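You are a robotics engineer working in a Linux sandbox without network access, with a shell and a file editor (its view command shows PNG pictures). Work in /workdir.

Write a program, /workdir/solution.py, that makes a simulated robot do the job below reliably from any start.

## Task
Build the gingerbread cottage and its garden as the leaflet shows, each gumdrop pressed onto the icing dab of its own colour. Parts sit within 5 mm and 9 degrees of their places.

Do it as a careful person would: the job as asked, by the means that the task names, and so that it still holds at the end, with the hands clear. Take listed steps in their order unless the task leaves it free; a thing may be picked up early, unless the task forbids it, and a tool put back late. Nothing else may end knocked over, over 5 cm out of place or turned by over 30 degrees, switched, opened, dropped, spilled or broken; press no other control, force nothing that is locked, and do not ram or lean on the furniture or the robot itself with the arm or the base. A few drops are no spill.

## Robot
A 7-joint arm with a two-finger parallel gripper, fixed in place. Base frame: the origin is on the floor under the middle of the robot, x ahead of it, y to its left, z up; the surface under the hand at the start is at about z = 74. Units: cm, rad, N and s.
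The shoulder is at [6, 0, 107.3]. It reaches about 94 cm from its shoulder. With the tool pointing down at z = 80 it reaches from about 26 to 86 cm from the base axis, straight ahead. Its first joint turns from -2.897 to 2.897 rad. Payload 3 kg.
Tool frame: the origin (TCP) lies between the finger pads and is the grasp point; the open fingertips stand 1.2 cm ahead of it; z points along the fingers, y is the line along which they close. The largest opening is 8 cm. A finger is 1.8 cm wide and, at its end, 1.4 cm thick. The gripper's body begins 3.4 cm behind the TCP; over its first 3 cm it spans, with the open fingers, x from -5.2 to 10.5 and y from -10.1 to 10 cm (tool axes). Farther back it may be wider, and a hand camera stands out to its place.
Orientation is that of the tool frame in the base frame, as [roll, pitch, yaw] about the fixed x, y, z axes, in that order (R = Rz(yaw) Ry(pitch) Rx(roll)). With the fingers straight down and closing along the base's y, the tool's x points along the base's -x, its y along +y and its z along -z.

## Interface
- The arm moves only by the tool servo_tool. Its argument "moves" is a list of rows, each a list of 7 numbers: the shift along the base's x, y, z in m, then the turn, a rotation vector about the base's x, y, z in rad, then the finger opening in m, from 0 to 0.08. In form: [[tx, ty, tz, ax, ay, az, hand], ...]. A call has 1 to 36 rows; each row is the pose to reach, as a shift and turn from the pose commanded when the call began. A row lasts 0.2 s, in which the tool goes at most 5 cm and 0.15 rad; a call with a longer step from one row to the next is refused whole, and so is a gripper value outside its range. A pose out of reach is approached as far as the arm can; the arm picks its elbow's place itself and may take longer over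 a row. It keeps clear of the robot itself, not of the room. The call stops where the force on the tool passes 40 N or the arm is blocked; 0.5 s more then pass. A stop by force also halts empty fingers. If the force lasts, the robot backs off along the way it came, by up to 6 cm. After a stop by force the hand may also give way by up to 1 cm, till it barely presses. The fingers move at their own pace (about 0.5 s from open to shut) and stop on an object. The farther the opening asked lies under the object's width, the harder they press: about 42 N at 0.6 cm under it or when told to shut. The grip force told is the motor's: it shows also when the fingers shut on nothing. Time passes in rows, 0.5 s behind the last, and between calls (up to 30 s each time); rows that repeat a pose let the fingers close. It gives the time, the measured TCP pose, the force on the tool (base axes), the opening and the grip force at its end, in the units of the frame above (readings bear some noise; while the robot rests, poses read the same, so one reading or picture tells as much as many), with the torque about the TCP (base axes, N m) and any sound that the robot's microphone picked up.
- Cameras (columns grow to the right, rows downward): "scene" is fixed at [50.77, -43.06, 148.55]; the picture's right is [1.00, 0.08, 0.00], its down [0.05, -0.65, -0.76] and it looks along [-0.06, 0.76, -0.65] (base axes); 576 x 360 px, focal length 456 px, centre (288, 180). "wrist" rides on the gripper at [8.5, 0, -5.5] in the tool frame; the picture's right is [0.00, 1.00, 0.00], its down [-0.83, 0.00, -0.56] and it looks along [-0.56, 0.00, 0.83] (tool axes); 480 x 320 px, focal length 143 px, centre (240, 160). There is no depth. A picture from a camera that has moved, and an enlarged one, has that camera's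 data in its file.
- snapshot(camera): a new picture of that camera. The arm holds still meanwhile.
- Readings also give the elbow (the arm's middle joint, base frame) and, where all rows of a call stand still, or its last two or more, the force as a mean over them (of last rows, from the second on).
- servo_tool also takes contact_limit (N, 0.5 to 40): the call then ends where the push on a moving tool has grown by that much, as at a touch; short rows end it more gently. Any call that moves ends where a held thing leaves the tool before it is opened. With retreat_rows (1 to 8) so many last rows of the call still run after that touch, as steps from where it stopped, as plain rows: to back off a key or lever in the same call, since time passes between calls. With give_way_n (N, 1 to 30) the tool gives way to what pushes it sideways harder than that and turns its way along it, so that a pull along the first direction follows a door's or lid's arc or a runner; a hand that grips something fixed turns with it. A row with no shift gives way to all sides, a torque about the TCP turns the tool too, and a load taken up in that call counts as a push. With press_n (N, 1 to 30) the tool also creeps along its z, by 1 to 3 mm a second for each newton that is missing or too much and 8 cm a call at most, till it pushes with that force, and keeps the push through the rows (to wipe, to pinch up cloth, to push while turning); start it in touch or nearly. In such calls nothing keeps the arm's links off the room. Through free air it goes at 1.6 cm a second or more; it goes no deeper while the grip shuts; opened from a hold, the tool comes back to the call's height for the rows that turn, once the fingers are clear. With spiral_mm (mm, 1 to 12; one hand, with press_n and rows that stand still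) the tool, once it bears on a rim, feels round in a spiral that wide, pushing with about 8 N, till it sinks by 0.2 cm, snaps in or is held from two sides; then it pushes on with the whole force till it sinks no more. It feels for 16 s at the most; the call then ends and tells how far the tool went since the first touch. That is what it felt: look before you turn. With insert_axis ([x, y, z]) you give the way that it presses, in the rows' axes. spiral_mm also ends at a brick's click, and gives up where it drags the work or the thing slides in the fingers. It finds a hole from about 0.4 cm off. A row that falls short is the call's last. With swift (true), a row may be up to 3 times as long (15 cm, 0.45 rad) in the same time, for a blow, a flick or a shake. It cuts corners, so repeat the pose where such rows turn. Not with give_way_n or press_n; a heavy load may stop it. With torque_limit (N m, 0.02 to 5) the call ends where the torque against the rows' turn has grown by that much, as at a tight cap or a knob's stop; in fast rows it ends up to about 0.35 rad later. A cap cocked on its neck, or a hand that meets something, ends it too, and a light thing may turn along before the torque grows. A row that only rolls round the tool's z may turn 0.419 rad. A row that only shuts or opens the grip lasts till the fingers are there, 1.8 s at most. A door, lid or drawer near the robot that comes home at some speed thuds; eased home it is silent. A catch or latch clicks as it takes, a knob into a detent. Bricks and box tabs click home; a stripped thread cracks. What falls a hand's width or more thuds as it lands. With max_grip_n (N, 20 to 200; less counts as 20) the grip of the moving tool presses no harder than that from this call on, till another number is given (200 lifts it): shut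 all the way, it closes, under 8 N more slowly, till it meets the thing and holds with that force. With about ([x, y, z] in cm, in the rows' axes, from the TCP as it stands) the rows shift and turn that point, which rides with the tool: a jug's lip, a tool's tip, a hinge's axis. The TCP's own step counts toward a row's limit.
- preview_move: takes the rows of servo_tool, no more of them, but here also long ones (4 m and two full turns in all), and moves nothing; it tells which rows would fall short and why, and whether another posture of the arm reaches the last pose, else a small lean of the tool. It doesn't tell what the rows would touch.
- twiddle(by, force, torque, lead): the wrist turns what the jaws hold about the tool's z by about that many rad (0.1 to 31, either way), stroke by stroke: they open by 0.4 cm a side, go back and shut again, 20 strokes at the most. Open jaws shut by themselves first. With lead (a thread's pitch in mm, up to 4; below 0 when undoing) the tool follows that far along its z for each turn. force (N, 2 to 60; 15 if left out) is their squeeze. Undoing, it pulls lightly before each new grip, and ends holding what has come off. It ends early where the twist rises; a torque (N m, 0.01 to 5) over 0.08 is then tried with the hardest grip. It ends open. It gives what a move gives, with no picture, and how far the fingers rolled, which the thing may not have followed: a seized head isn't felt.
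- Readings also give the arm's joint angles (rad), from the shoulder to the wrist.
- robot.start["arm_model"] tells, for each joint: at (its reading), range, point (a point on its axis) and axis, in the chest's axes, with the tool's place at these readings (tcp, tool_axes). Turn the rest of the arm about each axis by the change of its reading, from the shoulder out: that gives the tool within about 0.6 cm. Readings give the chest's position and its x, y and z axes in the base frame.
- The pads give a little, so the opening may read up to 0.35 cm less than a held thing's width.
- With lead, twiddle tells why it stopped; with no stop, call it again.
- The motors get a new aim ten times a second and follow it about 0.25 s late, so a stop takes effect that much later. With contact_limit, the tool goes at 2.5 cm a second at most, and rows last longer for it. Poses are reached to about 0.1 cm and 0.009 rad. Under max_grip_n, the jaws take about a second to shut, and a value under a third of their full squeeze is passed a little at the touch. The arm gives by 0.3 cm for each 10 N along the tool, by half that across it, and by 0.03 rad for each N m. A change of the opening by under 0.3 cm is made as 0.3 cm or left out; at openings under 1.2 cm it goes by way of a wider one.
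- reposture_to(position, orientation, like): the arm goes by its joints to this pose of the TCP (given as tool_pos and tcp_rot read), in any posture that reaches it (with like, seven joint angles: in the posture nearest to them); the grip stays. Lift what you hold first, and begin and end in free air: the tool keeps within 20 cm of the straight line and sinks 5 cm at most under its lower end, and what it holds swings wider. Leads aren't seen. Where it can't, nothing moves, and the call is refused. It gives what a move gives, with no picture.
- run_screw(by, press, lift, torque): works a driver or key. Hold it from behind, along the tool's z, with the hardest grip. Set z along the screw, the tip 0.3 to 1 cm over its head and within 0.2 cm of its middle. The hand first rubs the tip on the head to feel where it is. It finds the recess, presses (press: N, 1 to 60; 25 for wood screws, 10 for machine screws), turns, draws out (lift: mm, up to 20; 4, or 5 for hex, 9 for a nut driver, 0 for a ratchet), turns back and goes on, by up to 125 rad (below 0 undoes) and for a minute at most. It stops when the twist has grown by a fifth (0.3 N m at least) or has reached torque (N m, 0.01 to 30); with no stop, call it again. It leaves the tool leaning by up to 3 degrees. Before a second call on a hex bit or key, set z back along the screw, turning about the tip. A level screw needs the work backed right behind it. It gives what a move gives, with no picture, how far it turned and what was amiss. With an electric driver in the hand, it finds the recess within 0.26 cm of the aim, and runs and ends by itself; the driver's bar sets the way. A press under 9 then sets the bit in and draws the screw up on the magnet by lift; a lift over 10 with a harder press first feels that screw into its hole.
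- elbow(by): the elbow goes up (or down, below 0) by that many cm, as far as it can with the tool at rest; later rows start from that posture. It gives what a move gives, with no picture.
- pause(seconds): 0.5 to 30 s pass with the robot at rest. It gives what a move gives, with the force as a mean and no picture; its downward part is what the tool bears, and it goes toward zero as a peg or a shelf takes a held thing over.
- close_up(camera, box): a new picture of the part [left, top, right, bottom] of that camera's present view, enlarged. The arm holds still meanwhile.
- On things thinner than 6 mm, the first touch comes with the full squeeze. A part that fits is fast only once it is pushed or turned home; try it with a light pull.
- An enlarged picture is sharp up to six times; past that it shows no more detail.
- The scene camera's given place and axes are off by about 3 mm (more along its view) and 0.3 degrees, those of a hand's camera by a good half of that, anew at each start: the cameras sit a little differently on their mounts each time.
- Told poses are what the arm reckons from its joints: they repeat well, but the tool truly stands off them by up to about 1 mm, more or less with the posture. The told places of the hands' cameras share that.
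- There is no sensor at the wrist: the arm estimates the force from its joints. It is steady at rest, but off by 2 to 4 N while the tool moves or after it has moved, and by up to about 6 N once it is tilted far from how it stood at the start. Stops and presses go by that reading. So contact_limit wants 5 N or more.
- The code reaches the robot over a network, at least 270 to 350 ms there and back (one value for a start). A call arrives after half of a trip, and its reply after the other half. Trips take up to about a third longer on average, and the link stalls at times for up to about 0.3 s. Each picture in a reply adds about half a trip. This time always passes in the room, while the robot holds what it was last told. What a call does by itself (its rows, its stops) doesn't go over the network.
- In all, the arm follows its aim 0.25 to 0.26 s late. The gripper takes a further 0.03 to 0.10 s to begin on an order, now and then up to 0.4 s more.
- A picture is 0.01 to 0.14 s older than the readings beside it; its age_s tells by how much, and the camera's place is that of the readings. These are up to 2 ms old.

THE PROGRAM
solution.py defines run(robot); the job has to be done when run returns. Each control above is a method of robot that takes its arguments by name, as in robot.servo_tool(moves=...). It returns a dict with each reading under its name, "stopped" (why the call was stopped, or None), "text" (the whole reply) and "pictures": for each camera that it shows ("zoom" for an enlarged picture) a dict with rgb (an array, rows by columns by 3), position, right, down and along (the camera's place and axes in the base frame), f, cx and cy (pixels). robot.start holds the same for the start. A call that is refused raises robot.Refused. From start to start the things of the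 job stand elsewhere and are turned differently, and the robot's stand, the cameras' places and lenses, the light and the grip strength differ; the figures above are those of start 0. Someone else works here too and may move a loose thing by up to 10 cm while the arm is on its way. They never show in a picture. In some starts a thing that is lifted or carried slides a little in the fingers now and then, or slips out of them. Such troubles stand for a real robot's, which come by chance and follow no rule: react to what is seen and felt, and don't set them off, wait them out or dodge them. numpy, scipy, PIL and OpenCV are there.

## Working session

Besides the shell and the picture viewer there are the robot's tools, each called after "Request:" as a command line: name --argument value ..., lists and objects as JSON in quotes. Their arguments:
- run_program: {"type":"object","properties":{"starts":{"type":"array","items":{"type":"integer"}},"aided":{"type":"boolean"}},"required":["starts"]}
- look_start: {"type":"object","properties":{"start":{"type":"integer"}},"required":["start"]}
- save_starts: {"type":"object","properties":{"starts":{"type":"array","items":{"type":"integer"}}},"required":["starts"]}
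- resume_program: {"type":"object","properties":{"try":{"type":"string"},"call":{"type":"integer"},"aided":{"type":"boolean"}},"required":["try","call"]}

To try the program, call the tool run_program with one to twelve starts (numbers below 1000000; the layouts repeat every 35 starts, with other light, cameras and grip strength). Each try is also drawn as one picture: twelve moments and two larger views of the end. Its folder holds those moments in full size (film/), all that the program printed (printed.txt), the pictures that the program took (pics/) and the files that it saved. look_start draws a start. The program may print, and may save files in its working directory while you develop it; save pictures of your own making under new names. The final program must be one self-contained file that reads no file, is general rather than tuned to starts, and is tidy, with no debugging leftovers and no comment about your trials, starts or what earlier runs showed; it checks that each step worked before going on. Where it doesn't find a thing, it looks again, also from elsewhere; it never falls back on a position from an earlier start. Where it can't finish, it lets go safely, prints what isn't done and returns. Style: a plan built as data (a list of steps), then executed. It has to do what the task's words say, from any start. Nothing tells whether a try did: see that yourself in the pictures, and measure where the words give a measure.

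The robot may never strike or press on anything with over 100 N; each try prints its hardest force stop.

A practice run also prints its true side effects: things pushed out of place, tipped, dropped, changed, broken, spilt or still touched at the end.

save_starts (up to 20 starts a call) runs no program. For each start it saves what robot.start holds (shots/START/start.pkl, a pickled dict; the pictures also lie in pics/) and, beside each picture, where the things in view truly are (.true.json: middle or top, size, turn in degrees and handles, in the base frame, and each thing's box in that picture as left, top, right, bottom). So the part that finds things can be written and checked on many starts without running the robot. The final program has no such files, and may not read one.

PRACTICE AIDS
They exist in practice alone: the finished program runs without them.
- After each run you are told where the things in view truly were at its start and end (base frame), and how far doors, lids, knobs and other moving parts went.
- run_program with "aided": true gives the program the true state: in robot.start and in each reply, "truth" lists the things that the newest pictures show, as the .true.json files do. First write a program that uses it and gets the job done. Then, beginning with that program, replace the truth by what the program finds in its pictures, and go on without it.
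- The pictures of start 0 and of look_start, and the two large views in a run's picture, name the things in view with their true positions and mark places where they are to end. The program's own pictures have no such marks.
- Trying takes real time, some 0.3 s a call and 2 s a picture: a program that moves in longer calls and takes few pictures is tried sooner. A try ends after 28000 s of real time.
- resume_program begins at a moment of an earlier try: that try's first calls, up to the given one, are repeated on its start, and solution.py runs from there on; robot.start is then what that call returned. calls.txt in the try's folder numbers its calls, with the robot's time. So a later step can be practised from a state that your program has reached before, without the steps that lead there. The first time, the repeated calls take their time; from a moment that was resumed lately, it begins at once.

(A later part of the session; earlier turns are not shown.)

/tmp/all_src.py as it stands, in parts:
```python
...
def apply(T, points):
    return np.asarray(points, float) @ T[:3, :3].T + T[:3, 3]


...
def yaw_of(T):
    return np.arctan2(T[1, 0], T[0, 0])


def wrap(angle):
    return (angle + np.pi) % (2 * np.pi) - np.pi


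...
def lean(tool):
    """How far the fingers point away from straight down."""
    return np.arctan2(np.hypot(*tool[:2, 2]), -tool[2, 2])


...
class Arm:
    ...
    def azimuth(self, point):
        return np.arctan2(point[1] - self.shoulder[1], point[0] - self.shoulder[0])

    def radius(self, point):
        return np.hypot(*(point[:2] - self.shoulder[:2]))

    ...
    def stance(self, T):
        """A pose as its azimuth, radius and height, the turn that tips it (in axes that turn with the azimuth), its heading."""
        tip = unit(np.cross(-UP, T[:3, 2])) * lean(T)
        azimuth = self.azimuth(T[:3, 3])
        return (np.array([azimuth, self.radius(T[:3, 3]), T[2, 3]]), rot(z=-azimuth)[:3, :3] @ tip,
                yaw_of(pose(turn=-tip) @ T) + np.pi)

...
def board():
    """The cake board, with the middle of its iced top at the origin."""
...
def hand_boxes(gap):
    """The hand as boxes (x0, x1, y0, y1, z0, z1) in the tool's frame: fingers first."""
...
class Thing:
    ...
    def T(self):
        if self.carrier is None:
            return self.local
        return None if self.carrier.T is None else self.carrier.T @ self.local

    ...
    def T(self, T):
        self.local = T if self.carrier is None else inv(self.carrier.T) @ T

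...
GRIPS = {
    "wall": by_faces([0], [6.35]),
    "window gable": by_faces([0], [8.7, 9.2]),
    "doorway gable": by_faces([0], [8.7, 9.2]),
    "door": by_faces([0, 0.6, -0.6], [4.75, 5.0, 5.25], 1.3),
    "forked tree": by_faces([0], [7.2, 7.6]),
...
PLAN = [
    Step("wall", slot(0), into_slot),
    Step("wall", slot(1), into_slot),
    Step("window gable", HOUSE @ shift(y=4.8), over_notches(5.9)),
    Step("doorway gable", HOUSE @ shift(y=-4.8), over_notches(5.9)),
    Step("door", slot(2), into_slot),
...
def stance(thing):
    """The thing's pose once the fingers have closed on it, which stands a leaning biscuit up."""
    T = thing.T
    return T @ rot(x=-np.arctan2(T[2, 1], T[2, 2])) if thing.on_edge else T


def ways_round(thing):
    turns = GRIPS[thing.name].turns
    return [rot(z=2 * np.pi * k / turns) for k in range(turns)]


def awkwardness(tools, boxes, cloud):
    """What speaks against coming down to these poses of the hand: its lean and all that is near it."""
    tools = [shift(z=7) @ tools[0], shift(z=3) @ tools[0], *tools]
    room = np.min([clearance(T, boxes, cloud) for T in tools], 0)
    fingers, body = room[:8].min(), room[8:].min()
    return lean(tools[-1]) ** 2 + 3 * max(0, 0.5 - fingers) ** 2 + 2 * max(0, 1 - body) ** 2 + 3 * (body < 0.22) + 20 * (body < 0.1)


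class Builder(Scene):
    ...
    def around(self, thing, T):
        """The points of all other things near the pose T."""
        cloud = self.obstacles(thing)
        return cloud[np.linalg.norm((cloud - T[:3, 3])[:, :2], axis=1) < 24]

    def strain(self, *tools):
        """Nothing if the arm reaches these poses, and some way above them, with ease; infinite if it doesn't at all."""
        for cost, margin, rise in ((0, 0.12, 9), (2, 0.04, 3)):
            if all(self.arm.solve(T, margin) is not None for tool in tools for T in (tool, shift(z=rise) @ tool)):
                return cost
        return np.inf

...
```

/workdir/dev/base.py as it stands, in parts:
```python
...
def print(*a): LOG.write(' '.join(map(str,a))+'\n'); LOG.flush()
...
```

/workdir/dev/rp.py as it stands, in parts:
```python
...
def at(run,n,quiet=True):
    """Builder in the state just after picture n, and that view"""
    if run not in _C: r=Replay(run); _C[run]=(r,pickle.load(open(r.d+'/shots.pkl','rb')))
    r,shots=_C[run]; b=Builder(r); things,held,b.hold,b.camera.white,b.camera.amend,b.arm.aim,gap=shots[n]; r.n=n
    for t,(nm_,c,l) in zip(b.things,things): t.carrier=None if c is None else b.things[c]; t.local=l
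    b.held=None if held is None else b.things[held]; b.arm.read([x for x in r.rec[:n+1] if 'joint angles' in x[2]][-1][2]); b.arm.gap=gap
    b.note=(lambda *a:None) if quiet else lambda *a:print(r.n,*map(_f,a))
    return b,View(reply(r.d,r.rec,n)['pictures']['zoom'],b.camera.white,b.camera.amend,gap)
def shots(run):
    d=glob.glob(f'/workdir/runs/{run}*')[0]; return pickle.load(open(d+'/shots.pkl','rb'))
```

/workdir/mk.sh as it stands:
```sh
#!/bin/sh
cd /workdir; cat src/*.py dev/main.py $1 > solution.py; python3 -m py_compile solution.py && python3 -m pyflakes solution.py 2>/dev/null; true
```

```bash
cd /workdir; cat src/f_build.py; cat dev/main.py
```

```text
# ------------------------------------------------------------------ building

NUDGES = (0, 0, 0.05, -0.05, 0.1, -0.1)
GIVE = 0.03  # cm for each N on the tool


def distance(shape, A, B):
    """How far the shape's farthest-moved point lies apart between two poses."""
    return np.linalg.norm(apply(A, shape.cloud) - apply(B, shape.cloud), axis=1).max()


def stance(thing):
    """The thing's pose once the fingers have closed on it, which stands a leaning biscuit up."""
    T = thing.T
    return T @ rot(x=-np.arctan2(T[2, 1], T[2, 2])) if thing.on_edge else T


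def ways_round(thing):
    turns = GRIPS[thing.name].turns
    return [rot(z=2 * np.pi * k / turns) for k in range(turns)]


def awkwardness(tools, boxes, cloud):
    """What speaks against coming down to these poses of the hand: its lean and all that is near it."""
    tools = [shift(z=7) @ tools[0], shift(z=3) @ tools[0], *tools]
    room = np.min([clearance(T, boxes, cloud) for T in tools], 0)
    fingers, body = room[:8].min(), room[8:].min()
    return lean(tools[-1]) ** 2 + 3 * max(0, 0.5 - fingers) ** 2 + 2 * max(0, 1 - body) ** 2 + 3 * (body < 0.22) + 20 * (body < 0.1)


class Builder(Scene):
    """Carries out the steps of the plan."""

    def __init__(self, robot):
        super().__init__(robot)
        self.draggable = [thing for thing in self.things if thing.name == "small rack"]
        self.gripped = self.origin = None
        self.misses = 0

    def note(self, *a):
        pass

    def around(self, thing, T):
        """The points of all other things near the pose T."""
        cloud = self.obstacles(thing)
        return cloud[np.linalg.norm((cloud - T[:3, 3])[:, :2], axis=1) < 24]

    def strain(self, *tools):
        """Nothing if the arm reaches these poses, and some way above them, with ease; infinite if it doesn't at all."""
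        for cost, margin, rise in ((0, 0.12, 9), (2, 0.04, 3)):
            if all(self.arm.solve(T, margin) is not None for tool in tools for T in (tool, shift(z=rise) @ tool)):
                return cost
        return np.inf

    def choose(self, thing, step, failed):
        """The hold, and the ways round of the part and of its place, that suit both taking and placing it best."""
        grip = GRIPS[thing.name]
        boxes, body = hand_boxes(grip.opening), np.c_[thing.shape.low, thing.shape.high].reshape(1, 6)
        starts = [stance(thing) @ turn for turn in ways_round(thing)]
        goals = [self.board.T @ step.goal @ turn for turn in ways_round(thing)]
        ways = [step.way(thing.shape, goal) for goal in goals]
        at_start, at_goal = self.around(thing, starts[0]), self.around(thing, goals[0])
        built = [other for other in self.others(thing) if other.carrier is self.board]
        crowding = [20 * max(0, 0.4 - min([clearance(way.entry, body, other.cloud)[0] for other in built], default=1))
                    for way in ways]
        prisms = [prism for other in built for prism in other.shape.placed(other.T)]

        def taking(k, G):
            tool = starts[k] @ G
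            return awkwardness([tool], boxes, at_start) + sum(abs(tool[:3, 1] @ T[:3, 1]) > 0.9 for T in failed), [tool]

        def placing(k, G):
            entry, corner = ways[k].entry, ways[k].corner
            tools = [T @ G for T in (entry, *ways[k].descent[:2], ways[k].descent[-1])]
            cost = awkwardness(tools, boxes, at_goal) + crowding[k]
            if corner is not None:
                eye, corner = (entry @ G @ MOUNT)[:3, 3], apply(entry, [corner * 1.05])
                cost += 0.6 * any(prism.hides(eye, corner)[0] for prism in prisms + thing.shape.placed(entry))
                cost += 0.3 * (1 - unit(eye - corner[0])[2])
            return cost, tools

        def cheapest(rate, G, limit):
            found = (np.inf, 0)
            for (cost, tools), k in sorted(((rate(k, G), k) for k in range(grip.turns)), key=lambda option: option[0][0]):
                if cost < min(limit, found[0]):
                    found = min(found, (cost + self.strain(*tools), k))
            return found

        best = (12.0, None, 0, 0)
        for cost, G in sorted(grip.holds, key=lambda hold: hold[0] + lean(hold[1]) ** 2):
            if cost + lean(G) ** 2 < best[0]:
                take, start = cheapest(taking, G, best[0] - cost)
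                place, goal = cheapest(placing, G, best[0] - cost - take) if take < np.inf else (np.inf, 0)
                if cost + take + place < best[0]:
                    best = (cost + take + place, G, start, goal)
        cost, G, start, goal = best
        if G is None:
            raise Trouble(f"the {thing.name} can't be reached")
        self.note("choose", thing.name, cost, G[:3, 3], G[2, 0], G[0, 0])
        return G, ways_round(thing)[start], step.goal @ ways_round(thing)[goal]

    def better_places(self, rack):
        """Free places a little way off where the rack's biscuits are easier to get at, the best first."""
        arm, parts = self.arm, [thing for thing in self.others() if thing.carrier is rack]
        view, rest = self.camera.shoot(box_round(rack.T[:3, 3], 17)), self.obstacles(rack, *parts)
        tall, low = cKDTree(rest[rest[:, 2] > TABLE + 6, :2]), cKDTree(rest[rest[:, 2] < TABLE + 3, :2])
        ground = rack.T[:3, 3] + np.mgrid[-16:16:0.5, -16:16:0.5, 0:1].reshape(3, -1).T
        ground = ground[view.shows(ground, self.blockers(rack) + rack.shape.placed(rack.T))]
        ground = ground[likeness(view.sample(view.project(ground)[None])[0], "table") < 0.1]

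        def covered(T):
            return (np.abs(apply(inv(T), ground)[:, :2]) < rack.shape.high[:2] + 0.5).all(1)

        def bother(T):
            places = apply(T, [part.local[:3, 3] for part in parts])
            return sum(max(0, arm.radius(place) - 76) ** 2 + max(0, 13 - tall.query(place[:2])[0]) ** 2 for place in places)

        places = [shift(4.2 * np.cos(way), 4.2 * np.sin(way)) @ rack.T @ rot(z=turn)
                  for way in np.arange(16) * np.pi / 8 for turn in (0, 0.2, -0.2, 0.4, -0.4)]
        return sorted((T for T in places if bother(T) < bother(rack.T) and (covered(T) & ~covered(rack.T)).sum() < 6
                       and low.query(apply(T, rack.shape.cloud)[:, :2])[0].min() > 0.9), key=bother)

    def make_room(self, rack):
        """Drags a rack, just once and not far, by one of its ends."""
        arm, boxes, cloud = self.arm, hand_boxes(8.0), self.obstacles(rack)
        self.draggable.remove(rack)
        grips = [shift(0, y, 2.2) @ hand_down(heading, tilt)
                 for y in (7.2, -7.2) for heading in (np.pi / 2, -np.pi / 2) for tilt in LEANS]
        grips = sorted(grips, key=lambda G: awkwardness([rack.T @ G], boxes, cloud))
        rest = self.obstacles(rack, *(thing for thing in self.things if thing.carrier is rack))
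        for T, G in itertools.product(self.better_places(rack), grips):
            if awkwardness([rack.T @ G], boxes, cloud) + awkwardness([T @ G], boxes, rest) < 3 and not self.strain(rack.T @ G, T @ G):
                arm.jaws(8.0)
                self.travel(shift(z=4) @ rack.T @ G)
                self.refit(rack, [self.camera.shoot(rack.cloud)], 0.5)
                self.note("drag", (inv(rack.T) @ T)[:3, 3], rotvec(inv(rack.T) @ T), G[:3, 3], lean(G))
                if not arm.move(shift(z=2) @ rack.T @ G, rack.T @ G, step=0.6, contact_limit=8):
                    arm.jaws(7.2)
                    arm.move(T @ G, step=0.4, contact_limit=12)
                    rack.T = arm.aim @ inv(G)
                    arm.jaws(8.0)
                arm.move(shift(z=4) @ arm.aim, step=1.2)
                return

    def take(self, thing, step, failed):
        """Finds the part, grips and lifts it. Returns its place on the board, the way round that suits the grip."""
        arm, grip = self.arm, GRIPS[thing.name]
        overview = self.locate(thing.carrier or thing)
        if thing.carrier and failed:
            overview = self.examine(thing)
        try:
            G, turn, goal = self.choose(thing, step, failed)
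        except Trouble:
            if thing.carrier in self.draggable:
                self.make_room(thing.carrier)
            raise
        thing.T = thing.T @ turn
        if thing.on_edge:
            arm.jaws(0.0)
        arm.jaws(grip.opening)
        self.travel(shift(z=3.5) @ stance(thing) @ G)
        view = self.camera.shoot(thing.cloud)
        if not (self.refit(thing, [view], 0.7, IN_RACK, 0.6) if thing.on_edge
                else self.refit(thing, [view], 0.6) and self.refit(thing, [overview, view], 0.4)):
            raise Trouble(f"the {thing.name} has been moved")
        tool = stance(thing) @ G
        mouth = shift(*(thing.T @ G - tool)[:3, 3]) @ tool
        arm.move(shift(z=3) @ mouth, shift(z=2) @ mouth, step=1.5)
        failed.append(tool)
        if arm.move(mouth, tool, step=0.6, contact_limit=8):
            raise Trouble(f"the fingers met something beside the {thing.name}")
        self.held, self.hold, self.gripped, self.origin = thing, inv(G), inv(G), stance(thing)
        for opening in grip.squeeze:
            arm.jaws(opening)
        self.note("gripped", arm.gap, arm.reply["finger_force"])
        if not self.has_hold() or abs(arm.gap - grip.width) > 0.05 + 0.05 * grip.width:
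            self.let_go()
            raise Trouble(f"the fingers missed the {thing.name}")
        arm.move(shift(z=0.5) @ arm.aim, shift(z=3.5) @ arm.aim, step=1.0)
        self.check_grip()
        return goal

    def has_hold(self):
        return self.arm.grip_force > 0.6

    def check_grip(self):
        if not self.has_hold():
            raise Trouble(f"the {self.held.name} has slipped out of the fingers")

    def let_go(self):
        self.arm.jaws(GRIPS[self.held.name].opening)
        self.held = None
        self.arm.move(shift(z=0.6) @ self.arm.aim, shift(z=4) @ self.arm.aim, step=1.2)

    def sites(self, goal, way):
        """The edges that the held biscuit has to meet: those of its slot, or of each biscuit that it locks into."""
        place, built = cKDTree(apply(goal, self.held.shape.cloud)), [other for other in self.others() if other.carrier is self.board]
        for thing in built if way.corner is None else [self.board]:
            T, colours = inv(self.board.T) @ thing.T, thing.shape.colours
            rows = thing.shape.marks @ T[:3, :3].T
            rows[:, 0] += T[:3, 3]
            near = (place.query(rows[:, 0])[0] < 1.9) & (colours != "foil")
            if near.any():
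                yield Shape(self.board.shape.prisms[:1], [(colour, rows[near & (colours == colour)]) for colour in set(colours[near])])

    def sight(self, goal, way, afresh=False):
        """Measures the board and the part in the fingers together. Returns whether the board is where it was thought to be.

        A biscuit has to meet narrow openings, so for it the edges round those have the last word.
        """
        self.check_grip()
        thing, board, seen = self.held, self.board, True
        cloud, centre = apply(self.arm.aim @ self.hold, thing.shape.cloud), (board.T @ goal)[:3, 3]
        views = [self.camera.shoot(np.r_[cloud, box_round(centre, 9 if afresh or not thing.on_edge else 3)])]
        if way.corner is not None and not afresh:
            views.append(self.camera.shoot(box_round(apply(board.T @ goal, way.corner + UP), 2)))
        if afresh or not thing.on_edge:
            seen = self.refit(board, views, 0.7 if afresh else 0.25, [0.3, 0.3, 0.03, 0.001, 0.001, 0.008])
        if seen and thing.on_edge:
            at = shift(*goal[:3, 3])
            fits = [adjust(views, site, lambda x, _: board.T @ at @ pose(x[:3], x[3] * UP) @ inv(at),
                           [0.1, 0.1, 0.02, 0.002], 0.35, self.blockers(board), blur=0.1) for site in self.sites(goal, way)]
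            self.note("site", *(value for pair in fits for value in pair))
            numbers = np.mean([numbers for numbers, share in fits if share > 0.5] or np.zeros((1, 4)), 0)
            board.T = board.T @ at @ pose(numbers[:3], numbers[3] * UP) @ inv(at)
        blockers, slid = self.blockers(thing), 0.0
        if way.corner is None:
            slid = slide(views[0], thing.shape, self.gripped, blockers)
            slack = [0.08, 0.02, 0.08, 0.004, 0.006 if thing.on_edge else 0.03, 0.004, 0.01]
        else:
            slack = [0.02, 0.02, 0.02, 0.004, 0.006, 0.004, 0.05 + 0.3 * np.sin(lean(self.arm.aim))]

        def hold(x):
            return pose(x[:3], x[3:6]) @ shift(z=slid) @ self.gripped @ shift(x[6])

        numbers, share = adjust(views, thing.shape, lambda x, view: view.tool @ hold(x), slack, 0.35, blockers)
        self.hold = hold(numbers)
        self.note("slid" if slid else "sight", seen, slid, share, numbers[:3], numbers[3:])
        return seen

    def reach_for(self, T):
        """The tool's pose that brings the held part to the pose T on the board."""
        return self.board.T @ T @ inv(self.hold)

    def hover(self, goal, way):
        """Carries the part to above its place, higher than all that is built, and makes sure of the board."""
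        tallest = max(other.cloud[:, 2].max() for other in self.others() if self.board in (other, other.carrier))
        rise = max(3, tallest + 1.5 - apply(self.board.T @ way.entry, self.held.shape.cloud)[:, 2].min())
        for _ in range(2):
            self.travel(self.reach_for(shift(z=rise) @ way.entry))
            if self.sight(goal, way, afresh=True):
                return
            self.locate(self.board)

    def peek(self, goal, way):
        """If the cottage hides the slot from the camera, draws the hand back for a look at it."""
        middle, entry = apply(self.board.T @ goal, [1.1 * UP]), self.reach_for(way.entry)
        away = unit((entry - entry @ MOUNT)[:3, 3] * (1 - UP))
        prisms = [prism for other in self.others() if other.carrier is self.board for prism in other.shape.placed(other.T)]
        for back in (0, 7, 9):
            tool = shift(*back * away + 1.5 * UP) @ entry
            if not any(prism.hides((tool @ MOUNT)[:3, 3], middle)[0] for prism in prisms):
                if back and not self.strain(tool):
                    self.travel(tool)
                    self.sight(goal, way)
                return

    def line_up(self, goal, way):
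        """Brings the held part to the start of its way in."""
        for _ in range(3):
            tool = self.reach_for(way.entry)
            self.arm.move(shift(z=0.6) @ tool, step=1.5)
            self.arm.move(tool, step=0.3)
            self.sight(goal, way)
            T = inv(self.board.T) @ self.arm.aim @ self.hold
            self.note("entry", (inv(way.entry) @ T)[:3, 3], distance(self.held.shape, T, way.entry))
            if distance(self.held.shape, T, way.entry) < 0.2:
                return

    def sink(self, depth):
        """Takes note that the part hangs lower in the fingers by depth."""
        tool = self.arm.aim
        self.hold = self.gripped = inv(tool) @ shift(z=-depth) @ tool @ self.gripped

    def gauge(self, goal, way):
        """Stands the held biscuit on the icing beside its slot, which either shows or undoes a slide in the fingers."""
        arm, cloud = self.arm, self.around(self.held, self.board.T @ goal)
        self.hold = self.gripped
        tool = max((self.reach_for(goal @ shift(0, side, way.depth)) for side in (1.1, -1.1)),
                   key=lambda T: clearance(T, hand_boxes(arm.gap), cloud).min())
        arm.move(shift(z=2.2) @ tool, step=1.5)
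        arm.move(shift(z=1.1) @ tool, step=0.4)
        stop = arm.move(tool, tool, step=0.2, contact_limit=8)
        self.note("gauge", stop and "STOP", arm.tool[2, 3] - tool[2, 3], arm.force)
        self.sink(max(0, arm.tool[2, 3] - tool[2, 3] - 0.04))
        arm.move(shift(z=0.5) @ arm.aim, step=0.25)
        self.sight(goal, way)

    def seat(self, goal, way):
        """Lowers the held part into its place; a hand that ends too high has met something on the way."""
        arm = self.arm
        free, start, tools = arm.force[2], arm.aim, [self.reach_for(T) for T in way.descent for _ in range(2)]
        stop = arm.move(*tools, step=0.4, contact_limit=9)
        self.check_grip()
        short = arm.tool[2, 3] - tools[-1][2, 3] + GIVE * max(0, arm.force[2] - free)
        self.note("stage", stop and "STOP", short, arm.force[2] - free, (inv(tools[-1]) @ arm.tool)[:3, 3])
        if short > way.play:
            self.misses += 1
            self.sink(min(0, arm.tool[2, 3] - self.reach_for(shift(z=way.depth) @ goal)[2, 3]))
            arm.move(shift(z=max(0, start[2, 3] - arm.aim[2, 3])) @ arm.aim, step=0.6)
            raise Trouble(f"the {self.held.name} doesn't go into its place")

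    def inspect(self, thing, goal):
        """Makes sure that the part that has been let go sits in its place."""
        thing.carrier, thing.local = self.board, goal
        self.examine(thing)
        error = inv(goal) @ thing.local
        off, turned = np.linalg.norm(apply(error, thing.shape.middle) - thing.shape.middle), np.linalg.norm(rotvec(error))
        self.note("inspect", off, turned)
        if off > 0.38 or turned > 0.12:
            raise Trouble(f"the {thing.name} doesn't sit in its place")

    def press(self, thing):
        """Pushes on the gumdrop's top with the shut fingers, a little harder each time, until it snaps fast."""
        arm, top = self.arm, shift(*apply(thing.T, thing.shape.high[2] * UP))
        boxes, cloud, heading = hand_boxes(0.0), self.around(thing, top), arm.stance(arm.aim)[2]
        options = [(0.02 * abs(turn), top @ hand_down(heading + turn, tilt) @ shift(-0.58 * np.sign(tilt), 0, -1.2))
                   for turn in np.arange(-12, 12) * np.pi / 12 for tilt in LEANS]
        options.sort(key=lambda option: option[0] + awkwardness([shift(z=-0.2) @ option[1]], boxes, cloud))
        tool = next((T for _, T in options if not self.strain(T)), None)
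        if tool is None:
            raise Trouble(f"the {thing.name} can't be reached")
        arm.jaws(0.0)
        self.travel(shift(z=1.5) @ tool)
        arm.move(shift(z=0.3) @ tool, step=0.6)
        for depth in np.arange(0.3, 2.0, 0.15):
            arm.move(shift(z=-depth) @ tool, shift(z=-depth) @ tool, step=0.15)
            self.note("press", lean(tool), depth, arm.force, arm.tool[2, 3] - tool[2, 3])
            if "snap" in arm.heard or arm.force[2] > 34 or arm.tool[2, 3] < tool[2, 3] - 0.7:
                break
        arm.move(shift(z=0.5) @ tool, shift(z=4) @ tool, step=1.2)
        if "snap" not in arm.heard:
            raise Trouble(f"the {thing.name} doesn't snap on")

    def recover(self):
        """Frees the hand after trouble; a part that it still holds goes back to where it came from."""
        arm, thing = self.arm, self.held
        arm.move(shift(z=2) @ arm.aim, step=1.0)
        if thing and self.has_hold():
            tool = self.origin @ inv(self.hold)
            self.travel(shift(z=3) @ tool)
            self.camera.shoot(apply(self.origin, thing.shape.cloud))
            arm.move(shift(z=1.6) @ tool, step=0.5)
            arm.move(shift(z=0.15) @ tool, step=0.3, contact_limit=8)
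        if thing:
            if not thing.carrier:
                thing.T = shift(*(arm.aim[:3, 3] - thing.T[:3, 3])[:2]) @ thing.T
            self.let_go()

    def withdraw(self):
        """Lifts the hand well clear of everything."""
        arm = self.arm
        try:
            if self.held:
                self.recover()
            self.travel(shift(*arm.polar(arm.azimuth(arm.aim[:3, 3]), 50, TABLE + 34)) @ hand_down(arm.stance(arm.aim)[2]))
        except (Trouble, arm.robot.Refused) as trouble:
            print(f"The hand couldn't withdraw: {trouble}.")

    def do(self, step):
        """Carries out one step, starting it afresh after trouble."""
        thing = next(thing for thing in self.things if thing.name == step.part and not thing.placed)
        failed, self.misses, self.arm.heard = [], 0, ""
        for attempts_left in range(5, -1, -1):
            try:
                goal = self.take(thing, step, failed)
                way = step.way(thing.shape, goal @ shift(y=NUDGES[self.misses]))
                self.hover(goal, way)
                if way.corner is not None:
                    self.peek(goal, way)
                    self.gauge(goal, way)
                self.line_up(goal, way)
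                self.seat(goal, way)
                self.let_go()
                self.inspect(thing, goal)
                if way.press and "snap" not in self.arm.heard:
                    self.press(thing)
                if "crash" in self.arm.heard:
                    raise Trouble("something broke")
                thing.placed, thing.local = True, goal
                return
            except Trouble as trouble:
                self.note("trouble", trouble)
                self.recover()
                if "crash" in self.arm.heard:
                    raise Trouble("something broke") from trouble
                if not attempts_left:
                    raise


def run(robot):
    builder, to_do = Builder(robot), list(PLAN)
    try:
        builder.survey()
        while to_do:
            builder.do(to_do[0])
            to_do.pop(0)
    except (Trouble, robot.Refused) as trouble:
        print(f"Stopped because {trouble}. Not done: {', '.join(step.part for step in to_do)}.")
    builder.withdraw()

# ---- dev hook
import pickle, traceback, copy, time as _time
_LOG=open('log.txt','w')
def _f(x):
    if isinstance(x,(np.ndarray,np.floating,float)): return str(np.round(x,3).tolist()).replace(', ',' ')
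    return str(x)
class Spy:
    def __init__(s,r): s._r=r; s.start=r.start; s.Refused=r.Refused; s.n=0; s.now=r.start.get('truth',[]); s.rec=[('start',{},s.slim(r.start))]
    def slim(s,rep):
        rep=dict(rep); rep['pictures']={k:{a:b for a,b in p.items() if a!='rgb'} for k,p in rep.get('pictures',{}).items()}; return rep
    def __getattr__(s,k):
        f=getattr(s._r,k)
        def g(**kw):
            rep=f(**kw); s.n+=1; s.rec.append((k,kw,s.slim(rep)))
            if rep.get('truth'): s.now=rep['truth']
            for l in rep['text'].split('\n'):
                if 'heard' in l: log('SOUND',l[-100:])
            if rep.get('stopped'): log('STOP',str(rep['stopped'])[:100],rep['contact_force'])
            return rep
        return g
SPY=None
def log(*a): _LOG.write(f'{SPY.n if SPY else 0} '+' '.join(_f(x) for x in a)+'\n'); _LOG.flush()
Builder.note=lambda self,*a: log(*a)
Scene.note=lambda self,*a: log(*a)
_do=Builder.do
def _do2(self,step):
    log('=== STEP',step.part,'clock',self.arm.reply['clock'])
    SPY.states[SPY.n]=(PLAN_INDEX(step),[(t.name,None if t.carrier is None else self.things.index(t.carrier),t.local) for t in self.things],self.camera.white,self.camera.amend,self.arm.aim,self.arm.opening)
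    return _do(self,step)
PLAN_INDEX=lambda step:[k for k,s in enumerate(PLAN) if s is step][0]
Builder.do=_do2
_run=run
def run(robot):
    global SPY
    SPY=Spy(robot); SPY.states={}
    try: _run(SPY)
    except Exception: log('EXC',traceback.format_exc()[-900:])
    finally:
        log('END clock',SPY.rec[-1][2].get('clock')); pickle.dump((SPY.rec,SPY.states),open('rec.pkl','wb')); pickle.dump(SPY.shots,open('shots.pkl','wb'))
_init=Builder.__init__
def _init2(self,robot):
    _init(self,robot); SPY.b=self; SPY.shots={}
Builder.__init__=_init2
_shoot=Camera.shoot
def _shoot2(self,points):
    v=_shoot(self,points); b=SPY.b
    SPY.shots[SPY.n]=([(t.name,None if t.carrier is None else b.things.index(t.carrier),t.local) for t in b.things],None if b.held is None else b.things.index(b.held),b.hold,self.white,self.amend,b.arm.aim,b.arm.gap)
    return v
Camera.shoot=_shoot2
```

```bash
cd /workdir; for f in ed sum v1 p1 rp; do echo "#### $f"; cat dev/$f.py; done; ls dev; ls runs | tail -30
```

```text
#### ed

def edit(path,*pairs):
    path='/workdir/src/'+path; s=open(path).read()
    for a,b in zip(pairs[::2],pairs[1::2]):
        assert a in s,(path,a)
        s=s.replace(a,b,1)
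    open(path,'w').write(s)
def between(path,a,b,new):
    path='/workdir/src/'+path; s=open(path).read(); i=s.index(a); j=s.index(b,i); open(path,'w').write(s[:i]+new+s[j:])
A,B,C,D,E,F='a_core.py b_shapes.py c_view.py d_scene.py e_plan.py f_build.py'.split()
#### sum
import sys,glob,re
for d in sorted(glob.glob(f'/workdir/runs/{sys.argv[1]}*')):
    o=d.split('/')[-1]+':'; P=None
    for l in open(d+'/log.txt'):
        w=l.split()
        if len(w)<2 or not w[0].isdigit(): continue
        n=w[0]
        if w[1]=='===': o+=f' |{n} '+''.join(x[:3] for x in w[3:w.index('clock')][:1])+' '
        elif w[1]=='stage': o+=('s' if w[2]=='None' else 'S')+(f'{float(w[3]):.2f}'[1:] if float(w[3])>.15 else '')
        elif w[1]=='entry': o+='e'
        elif w[1]=='slid': o+=f'~{float(w[3]):.1f}'
        elif w[1]=='pinch': o+='P' if float(w[2])>.52 else ''
        elif w[1]=='gauge': o+=('G' if w[2]!='None' else '')+(f'g{float(w[3]):.2f}' if abs(float(w[3]))>.1 else '')
        elif w[1]=='sight' and w[2]=='False': o+='B'
        elif w[1]=='inspect':
            if float(w[2])>.22 or float(w[3])>.06: o+=f'({float(w[2]):.2f} r{float(w[3]):.2f})'
        elif w[1]=='trouble': o+=f'<{n} '+' '.join(w[2:])[:70].replace('the ','')+'>'
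        elif w[1]=='SOUND': o+=f'!' if 'snap' in l else f'<{n} {l.strip().split("SOUND")[1][-40:]}>'
        elif w[1]=='press': P=l
        elif w[1]=='STOP' and 'as much as was asked' not in l: o+=f'<{n} STOP {l.split(":")[1][:32] if ":" in l else l[:50]}>'
        elif w[1]=='EXC': o+=' EXC '+[x for x in open(d+'/log.txt').read().split('EXC')[1].split('\n') if x.strip()][-2][-80:]
        elif w[1]=='END': o+=f' END {n}'
    p=open(d+'/printed.txt').read().strip()
    print(o+('\n   PRINTED: '+p[-300:] if p else ''))
#### v1
from rp import *
def show(run,ns,cols=4,scale=.8,k=1):
    S=shots(run); ims=[]; tags=[]
    for n in ns:
        nx=min([m for m in S if m>n] or [n]); b,v=at(run,n); b2,_=at(run,nx); items=[]
        if b.held:
            i=b.things.index(b.held); same=b2.held is not None and b2.things.index(b2.held)==i
            items.append((b.held.shape,v.tool@(b2.hold if same else b.hold),b.blockers(b.held)))
        items.append((b.board.shape,b2.board.T,b.blockers(b.board)))
        for t in b2.things[2:]:
            if t is not b2.held and t.T is not None and not(b.held and b.things.index(b.held)==b2.things.index(t)) and np.linalg.norm((t.T-v.tool)[:2,3])<4 and t.kind!='rack': items.append((t.shape,t.T,b2.blockers(t)))
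        ims.append(overlay(v,items,k) if OV else np.clip(v.rgb*200,0,255).astype(np.uint8)); tags.append(n)
    sheet(ims,cols,tags,scale)
OV=True
if __name__=='__main__':
    run=sys.argv[1]; a=sys.argv[2:]
    if 'raw' in a: OV=False; a.remove('raw')
    S=sorted(shots(run)); ns=[]
    for x in a:
        if '-' in x: lo,hi=map(int,x.split('-')); ns+=[n for n in S if lo<=n<=hi]
        else: ns.append(int(x))
    show(run,ns,cols=min(4,len(ns)) if len(ns)>4 else 2,scale=.75 if len(ns)>4 else 1.3)
#### p1
from lib import *
import time, json
os=__import__('os'); os.chdir('/workdir')
from o3 import tr
class R0: pass
def scene(s):
    r=R0(); r.start=pickle.load(open(f'/workdir/shots/{s}/start.pkl','rb')); b=Builder(r); T=tr(s)
    b.board.T=tpose([t for t in T if 'board' in t['name']][0])
    for rack in [t for t in b.things if t.kind=='rack']:
        names=[n for n,y in RACKS[rack.name]]; L=[t for t in T if nm(t) in names]
        c=np.mean([t['centre'] for t in L],0); F=shift(c[0],c[1],74)@rot(z=np.radians(L[0]['yaw']))
        k=[t for t in L if nm(t) in('doorway gable','forked tree')][0]; y=dict(RACKS[rack.name])[nm(k)]
        if apply(inv(F),k['centre'])[1]*y<0: F=F@rot(z=np.pi)
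        rack.T=F
    used=[]
    for th in b.things:
        if th.kind in('roof','wafer','gumdrop'):
            L=[t for t in T if nm(t)==th.name and t not in used]
            if L: th.T=tpose(L[0]); used.append(L[0])
            else: th.T=shift(*b.arm.polar(b.arm.azimuth(b.board.T[:3,3])-.8,60,74))
    az=b.arm.azimuth(b.board.T[:3,3]); u=np.array([np.cos(az),np.sin(az),0]); far=(b.board.cloud@u).max()
    p=b.board.T[:3,3]+u*(far-b.board.T[:3,3]@u+3); b.leaflet.T=shift(p[0],p[1],74)@rot(z=az-np.pi/2)
    v=View(r.start['pictures']['scene'],np.array([200,200,195.]),np.eye(4),8); v.hand=[]
    icing=apply(b.board.T, np.mgrid[-13:13.1, -10:10.1, 0:1].reshape(3, -1).T); w=np.array([200,200,195.])*np.median(v.sample(v.project(icing)[None])[0],0)
    v=View(r.start['pictures']['scene'],w,np.eye(4),8); v.hand=[]
    foot = Prism("paper", rectangle(-21, 21, 0, 4), -0.3, 0, b.leaflet.shape.prisms[0].frame)
    sc,F=search(v,[foot],b.arm.polar(az,b.arm.radius(b.board.T[:3,3])+24,74),12,az-np.pi/2+np.arange(-5,6)*.14,1.5)
    F,q=fit([v],b.leaflet.shape,F,[2,2,.05,.003,.003,.1],2); b.lq=q
    if q>.5: b.leaflet.T=F
    return b
if __name__=='__main__':
  for s in map(int,sys.argv[1:]):
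    b=scene(s); o=f'{s}({b.lq:.1f}):'
    for step in PLAN:
        th=next(t for t in b.things if t.name==step.part and t.carrier is not b.board); t0=time.time()
        try: G,turn,goal=b.choose(th,step,[])
        except Trouble as e: o+=f' {e} r={b.arm.radius(th.T[:3,3]):.0f} rel={np.degrees(wrap(yaw_of(th.T)-b.arm.azimuth(th.T[:3,3]))):.0f}'; th.carrier,th.local,th.placed=b.board,step.goal,True; continue
        way=step.way(th.shape,goal); bx=hand_boxes(GRIPS[th.name].opening); cl=b.obstacles(th)
        c1=clearance(th.T@turn@G,bx,cl); c2=np.min([clearance(b.board.T@P@G,bx,cl) for P in (way.entry,*way.descent)],0)
        tl=np.arccos(-G[2,2]*.99999)*np.sign(G[2,0])
        if (th.name=="fence" or min(c1[8:].min(),c2[8:].min())<.6 or min(c1[:8].min(),c2[:8].min())<0): o+=f' {th.name[:5]}[{tl:.2f}{"" if G[0,0]>0 else "far"} {c1[:8].min():.1f}/{c1[8:].min():.1f} {c2[:8].min():.1f}/{c2[8:].min():.1f}'+(f" x{apply(G,[0,0,.3])[0]:.1f} z{apply(G,[0,0,.3])[2]:.1f}" if th.name in('fence','door') else '')+(f' t{time.time()-t0:.0f}' if time.time()-t0>8 else '')+']'
        th.carrier,th.local,th.placed=b.board,goal,True
    print(o,flush=True)
#### rp
from lib import *
import json, os
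def load(run):
    d=glob.glob(f'/workdir/runs/{run}*')[0]; rec,states=pickle.load(open(d+'/rec.pkl','rb'))
    return d,rec,states
def reply(d,rec,n):
    rep=dict(rec[n][2])
    if n==0: rep['pictures']={k:dict(p,rgb=np.array(Image.open(f'{d}/pics/000_{k}.png').convert('RGB'))) for k,p in rep['pictures'].items()}
    elif rec[n][0]=='close_up':
        f=sorted(glob.glob(d+'/pics/*_zoom.png'),key=lambda f:int(os.path.basename(f).split('_')[0]))[sum(x[0]=='close_up' for x in rec[:n])]
        rep['pictures']={'zoom':dict(rep['pictures']['zoom'],rgb=np.array(Image.open(f).convert('RGB')))}
    return rep
class Diverged(Exception): pass
class Replay:
    Refused=ValueError
    def __init__(s,run,n=0): s.d,s.rec,s.states=load(run); s.n=n; s.start=reply(s.d,s.rec,0)
    def __getattr__(s,k):
        def g(**kw):
            s.n+=1
            if s.n>=len(s.rec) or s.rec[s.n][0]!=k: raise Diverged(s.n)
            return reply(s.d,s.rec,s.n)
        return g
def _f(x):
    if isinstance(x,(np.ndarray,np.floating,float)): return str(np.round(x,3).tolist()).replace(', ',' ')
    return str(x)
def builder(run,n,quiet=False):
    """Builder at the step that began at or before call n"""
    r=Replay(run); n0=max(k for k in r.states if k<=n); r.n=n0; b=Builder(r)
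    idx,things,b.camera.white,b.camera.amend,aim,b.arm.opening=r.states[n0]
    for t,(nm_,c,l) in zip(b.things,things): t.carrier=None if c is None else b.things[c]; t.local=l
    b.arm.read([x for x in r.rec[:n0+1] if x[0]!='close_up'][-1][2]); b.arm.aim=aim
    b.note=(lambda *a:None) if quiet else lambda *a:print(r.n,*map(_f,a))
    return b,r,PLAN[idx]
_C={}
def at(run,n,quiet=True):
    """Builder in the state just after picture n, and that view"""
    if run not in _C: r=Replay(run); _C[run]=(r,pickle.load(open(r.d+'/shots.pkl','rb')))
    r,shots=_C[run]; b=Builder(r); things,held,b.hold,b.camera.white,b.camera.amend,b.arm.aim,gap=shots[n]; r.n=n
    for t,(nm_,c,l) in zip(b.things,things): t.carrier=None if c is None else b.things[c]; t.local=l
    b.held=None if held is None else b.things[held]; b.arm.read([x for x in r.rec[:n+1] if 'joint angles' in x[2]][-1][2]); b.arm.gap=gap
    b.note=(lambda *a:None) if quiet else lambda *a:print(r.n,*map(_f,a))
    return b,View(reply(r.d,r.rec,n)['pictures']['zoom'],b.camera.white,b.camera.amend,gap)
def shots(run):
    d=glob.glob(f'/workdir/runs/{run}*')[0]; return pickle.load(open(d+'/shots.pkl','rb'))
an.py
an2.py
an3.py
an4.py
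an5.py
an6.py
b1.py
b2.py
b3.py
b4.py
base.py
c1.py
c2.py
cal1.py
cal2.py
cal3.py
col1.py
d1.py
d2.py
d3.py
ds.py
e_tmp.py
ed.py
f1.py
f2.py
first2.py
g1.py
hook.py
k1.py
l1.py
l2.py
lib.py
main.py
mont.py
o1.py
o2.py
o3.py
o4.py
p1.py
p2.py
p3.py
p4.py
p5.py
p6.py
q1.py
r1.py
r2.py
r3.py
res.sh
rp.py
s1.py
s2.py
s3.py
s4.py
s5.py
sum.py
t1.py
t2.py
t3.py
t4.py
t5.py
t6.py
tools.py
v1.py
w1.py
w2.py
w3.py
x_air.py
x_bend.py
x_bend2.py
x_grip.py
x_miss.py
x_press.py
x_push.py
x_rack.py
x_whip.py
z1.py
z2.py
z3.py
048_start123
049_start115
049_start119
050_start133
050_start134
050_start136
050_start140
050_start159
050_start160
050_start162
050_start167
051_start115
051_start119
051_start159
052_start119
052_start159
053_start159
054_start115
054_start119
054_start159
055_start115
055_start119
056_start123
056_start127
056_start162
057_start115
057_start119
057_start159
058_start115
058_start119
```

```bash
cd /workdir; ./mk.sh; cat dev/lib.py | head -40; cd dev; python3 sum.py 050; tail -25 ../runs/050_start133/log.txt | cut -c1-200
```

```text
import glob,sys
sys.path.insert(0,'/workdir/dev')
_src=''.join(open(f).read() for f in sorted(glob.glob('/workdir/src/*.py')))
open('/tmp/all_src.py','w').write(_src)
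exec(compile(_src,'/tmp/all_src.py','exec'))
from ds import *
np.set_printoptions(precision=3,suppress=True,linewidth=170)
MOUNT0=np.eye(4); MOUNT0[:3,:3]=Rotation.from_matrix(np.array([[0,1,0],[-.827,0,-.5622],[-.5622,0,.827]]).T).as_matrix(); MOUNT0[:3,3]=[8.5,0,-5.5]
STARTS=[38,48,60,63,67,49]
WHITE={38:[212,203,188],48:[195,189,184],60:[181,186,187],63:[215,212,204],67:[198,206,205],49:[200,197,191]}
def V(d,s,amend=np.eye(4)): return View(d['pic'],np.array(WHITE[s],float),amend,d['gap'])
def overlay(v,items,k=2):
    im=cv2.resize(np.clip(v.rgb*200,0,255).astype(np.uint8),None,fx=k,fy=k,interpolation=cv2.INTER_CUBIC)
    for shape,T,*bl in items:
        sg=trace(v,shape,T,.1,bl[0] if bl else ())
        if not sg: continue
        g,w=misfit(v,sg,T,.03); uv=(v.project(apply(T,sg['points']))+.5)*k-.5
        for p,gg,ww,o in zip(uv,g,w,sg['outline']):
            cv2.circle(im,(int(round(p[0]*4)),int(round(p[1]*4))),4,((0,255,0) if o else (0,255,255)) if abs(gg)<3.5 and ww>.01 else (255,0,255) if o else (0,0,255),-1,shift=2)
    return im
def tpose(t,name=None):
    z=t['foot_top_z'][0] if 'board' not in t['name'] else 76
    return shift(*t['centre'][:2],z)@rot(z=np.radians(t['yaw']+90*('wafer' in t['name'])))
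NAMES={'gingerbread side wall':'wall','window gable':'window gable','doorway gable':'doorway gable','gingerbread fence':'fence','red gingerbread door':'door','pointed tree half':'pointed tree','forked tree half':'forked tree','gingerbread roof panel':'roof','wafer roll':'wafer','iced cake board':'board'}
def nm(t): return NAMES.get(t['name'],t['name'])
050_start133: |18 wal es |47 wal <58 wall has slipped out of fingers><59 STOP  the held thing left the tool; t>es |92 win es |114 doo es |137 doo es |169 roo es |188 roo es(0.24 r0.01) |207 waf <213 wafer has been moved>es(0.28 r0.02) |235 for <246 forked tree can't be reached>es |275 poi es |296 fen ees |329 fen <331 fence can't be reached><334 fence can't be reached><337 fence can't be reached><340 fence can't be reached><343 fence can't be reached><346 fence can't be reached> END 348
   PRINTED: Stopped because the fence can't be reached. Not done: fence, red gumdrop, yellow gumdrop, green gumdrop, purple gumdrop.
050_start134: |18 wal es |48 wal es |77 win es |98 doo es |121 doo es |150 roo es |170 roo es |189 waf es |210 for es |238 poi es |259 fen es |287 fen es |316 red es! |341 yel es! |368 gre es! |394 pur es! END 421
050_start136: |17 wal es |47 wal es |76 win es |98 doo es |120 doo g0.17es |151 roo es |170 roo es |190 waf es |211 for es |239 poi es |260 fen es |288 fen es |316 red es! |342 yel es! |369 gre es! |397 pur ~0.2~0.2es! END 427
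050_start140: |19 wal es |49 wal es |78 win es |99 doo es |120 doo e<149  heard: crash>S<156 door isn't where it should be> END 159
   PRINTED: Stopped because something broke. Not done: door, roof, roof, wafer, forked tree, pointed tree, fence, fence, red gumdrop, yellow gumdrop, green gumdrop, purple gumdrop.
050_start159: |17 wal es |46 wal g0.10es |76 win es |97 doo es |120 doo es |150 roo ~0.8~0.8es |171 roo ~0.4~0.4es |190 waf es |210 for Gg0.60es |238 poi es |259 fen g0.14es |288 fen <298  heard: crash>es<318 fence isn't where it should be> END 320
   PRINTED: Stopped because something broke. Not done: fence, red gumdrop, yellow gumdrop, green gumdrop, purple gumdrop.
050_start160: |18 wal es |48 wal es |78 win es |101 doo es |125 doo es |155 roo es |175 roo ~1.0~1.0es |195 waf es |215 for es |244 poi es |265 fen es |294 fen Gg0.23es |326 red es.31! |356 yel es! |386 gre es! |416 pur es! END 451
050_start162: |17 wal es |46 wal es |78 win es |99 doo es |121 doo es |150 roo es |171 roo ~0.1es |190 waf es |210 for es |239 poi es |260 fen es<295 arm was stopped on its way (fell short)><305 arm was stopped on its way (fell short)><315 arm was stopped on its way (fell short)><325 arm was stopped on its way (fell short)><335 arm was stopped on its way (fell short)><345 arm was stopped on its way (fell short)> END 355
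   PRINTED: Stopped because the arm was stopped on its way (fell short). Not done: fence, fence, red gumdrop, yellow gumdrop, green gumdrop, purple gumdrop.
The hand couldn't withdraw: the arm was stopped on its way (fell short).
050_start167: |17 wal es |46 wal es |75 win es |98 doo es |120 doo es |148 roo ~0.7~0.7es |167 roo es |187 waf es |206 for es |236 poi ~0.5~0.5es |257 fen <268 fence can't be reached>es |298 fen es |327 red es! |354 yel es! |380 gre es! |408 pur es!<433 STOP  the force on the tool passed it> END 435
324 entry [0.033 -0.013 0.017] 0.063
325 stage None 0.026 -1.7 [-0.014 -0.084 -0.025]
329 refit board 1.0 [0.016 -0.034 0.026] [-0.0 -0.0 -0.001]
329 examine 0.97 [0.039 0.059 -0.1] [0.017 0.006 -0.001]
329 inspect 0.114 0.018
329 === STEP fence clock 694.5
331 spot small rack 0.729 [0.0 0.0 -0.001]
331 refit small rack 0.952 [-0.004 -0.0 0.001] [-0.0 0.0 0.015]
331 trouble the fence can't be reached
334 spot small rack 0.736 [0.0 0.0 -0.001]
334 refit small rack 0.964 [0.032 0.001 0.0] [-0.0 0.0 0.015]
334 trouble the fence can't be reached
337 spot small rack 0.73 [0.0 0.0 -0.0]
337 refit small rack 0.964 [-0.026 -0.001 0.0] [-0.0 0.0 0.015]
337 trouble the fence can't be reached
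340 spot small rack 0.73 [0.0 0.0 -0.0]
340 refit small rack 0.958 [0.028 -0.004 0.001] [-0.0 0.0 0.015]
340 trouble the fence can't be reached
343 spot small rack 0.72 [0.0 0.0 -0.001]
343 refit small rack 0.964 [-0.004 0.001 0.001] [-0.0 0.0 0.015]
343 trouble the fence can't be reached
346 spot small rack 0.725 [0.0 0.0 -0.001]
346 refit small rack 0.964 [-0.006 0.008 0.001] [-0.0 0.0 0.015]
346 trouble the fence can't be reached
348 END clock 744.9
```

```bash
cd /workdir/dev; cat > p7.py <<'E'
from rp import *
run,n=sys.argv[1],int(sys.argv[2])
S=sorted(shots(run)); n=max(k for k in S if k<=n)
b,v=at(run,n,False)
step=PLAN[int(sys.argv[3])]
th=[t for t in b.things if t.name==step.part and t.carrier is not b.board][0]
print(n,th.T[:3,3],b.arm.radius(th.T[:3,3]),np.degrees(wrap(yaw_of(th.T)-b.arm.azimuth(th.T[:3,3]))))
grip=GRIPS[th.name]; boxes=hand_boxes(grip.opening)
starts=[stance(th)@t for t in ways_round(th)]; goals=[b.board.T@step.goal@t for t in ways_round(th)]
ways=[step.way(th.shape,g) for g in goals]
print('goal',goals[0][:3,3],b.arm.radius(goals[0][:3,3]),np.degrees(wrap(yaw_of(goals[0])-b.arm.azimuth(goals[0][:3,3]))))
a0,a1=b.around(th,starts[0]),b.around(th,goals[0])
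rows=[]
for cost,G in grip.holds:
    tk=[(awkwardness([s@G],boxes,a0),s@G) for s in starts]
    pl=[]
    for w in ways:
        tools=[T@G for T in (w.entry,*w.descent[:2],w.descent[-1])]; pl.append((awkwardness(tools,boxes,a1),tools))
    if min(t[0] for t in tk)<15 and min(p[0] for p in pl)<15:
        tk=[(c,b.strain(T)) for c,T in tk]; pl=[(c,b.strain(*T)) for c,T in pl]
    else: tk=[(c,-1) for c,T in tk]; pl=[(c,-1) for c,T in pl]
    rows.append((cost+min(c+max(s,0) for c,s in tk)+min(c+max(s,0) for c,s in pl),cost,apply(G,[0,0,.3]),lean(G)*np.sign(G[2,0]),G[0,0],tk,pl))
rows.sort(key=lambda r:r[0])
for r in rows[:12]: print(*[np.round(x,2).tolist() for x in r])
print('best take', sorted(min(c+max(s,0) for c,s in r[5]) for r in rows)[:3],'best place',sorted(min(c+max(s,0) for c,s in r[6]) for r in rows)[:3])
E
python3 p7.py 050_start133 331 11
```

```text
331 [73.288 33.777 74.801] 75.29436764661602 30.23296644890789
goal [46.222 45.09  75.003] 60.43061544688617 -176.74599168862443
28.52 1.28 [2.2, 0.0, 3.9] 0.6 -0.83 [[26.9, -1.0], [30.12, -1.0]] [[0.33, -1.0], [43.99, -1.0]]
28.55 1.28 [2.2, 0.0, 3.9] -0.6 0.83 [[26.9, -1.0], [30.12, -1.0]] [[0.36, -1.0], [43.99, -1.0]]
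28.58 1.28 [-2.2, 0.0, 3.9] -0.6 -0.83 [[30.12, -1.0], [26.9, -1.0]] [[43.61, -1.0], [0.39, -1.0]]
28.58 1.28 [-2.2, 0.0, 3.9] 0.6 0.83 [[30.12, -1.0], [26.9, -1.0]] [[43.61, -1.0], [0.39, -1.0]]
29.27 1.21 [2.2, 0.0, 3.65] 0.6 -0.83 [[27.74, -1.0], [29.87, -1.0]] [[0.33, -1.0], [44.11, -1.0]]
29.34 1.28 [2.2, 0.0, 3.9] 0.45 -0.9 [[27.87, -1.0], [30.05, -1.0]] [[0.18, -1.0], [46.62, -1.0]]
29.34 1.28 [2.2, 0.0, 3.9] -0.45 0.9 [[27.87, -1.0], [30.05, -1.0]] [[0.18, -1.0], [46.62, -1.0]]
29.34 1.21 [-2.2, 0.0, 3.65] 0.6 0.83 [[29.87, -1.0], [27.74, -1.0]] [[46.08, -1.0], [0.39, -1.0]]
29.36 1.21 [-2.2, 0.0, 3.65] -0.6 -0.83 [[29.87, -1.0], [27.74, -1.0]] [[46.08, -1.0], [0.41, -1.0]]
29.39 1.28 [-2.2, 0.0, 3.9] 0.45 0.9 [[30.05, -1.0], [27.87, -1.0]] [[47.26, -1.0], [0.23, -1.0]]
29.39 1.28 [-2.2, 0.0, 3.9] -0.45 -0.9 [[30.05, -1.0], [27.87, -1.0]] [[47.26, -1.0], [0.23, -1.0]]
29.51 1.21 [2.2, 0.0, 3.65] -0.6 0.83 [[27.74, -1.0], [29.87, -1.0]] [[0.56, -1.0], [44.11, -1.0]]
best take [np.float64(26.904482229924827), np.float64(26.904482229924866), np.float64(26.904482229924866)] best place [np.float64(7.81008940249092e-05), np.float64(7.81008940249092e-05), np.float64(7.810089402491352e-05)]
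```

```bash
cd /workdir/dev; python3 v1.py 050_start133 235-247 331 raw; ls ../runs/050_start133 ../runs/050_start133/film
```

```text
../runs/050_start133:
calls.txt
film
film.png
log.txt
pics
printed.txt
rec.pkl
shots.pkl
solution.py

../runs/050_start133/film:
00_0s.png
01_28s.png
02_77s.png
03_102s.png
04_128s.png
05_177s.png
06_223s.png
07_316s.png
08_394s.png
09_490s.png
10_676s.png
11_745s.png
```

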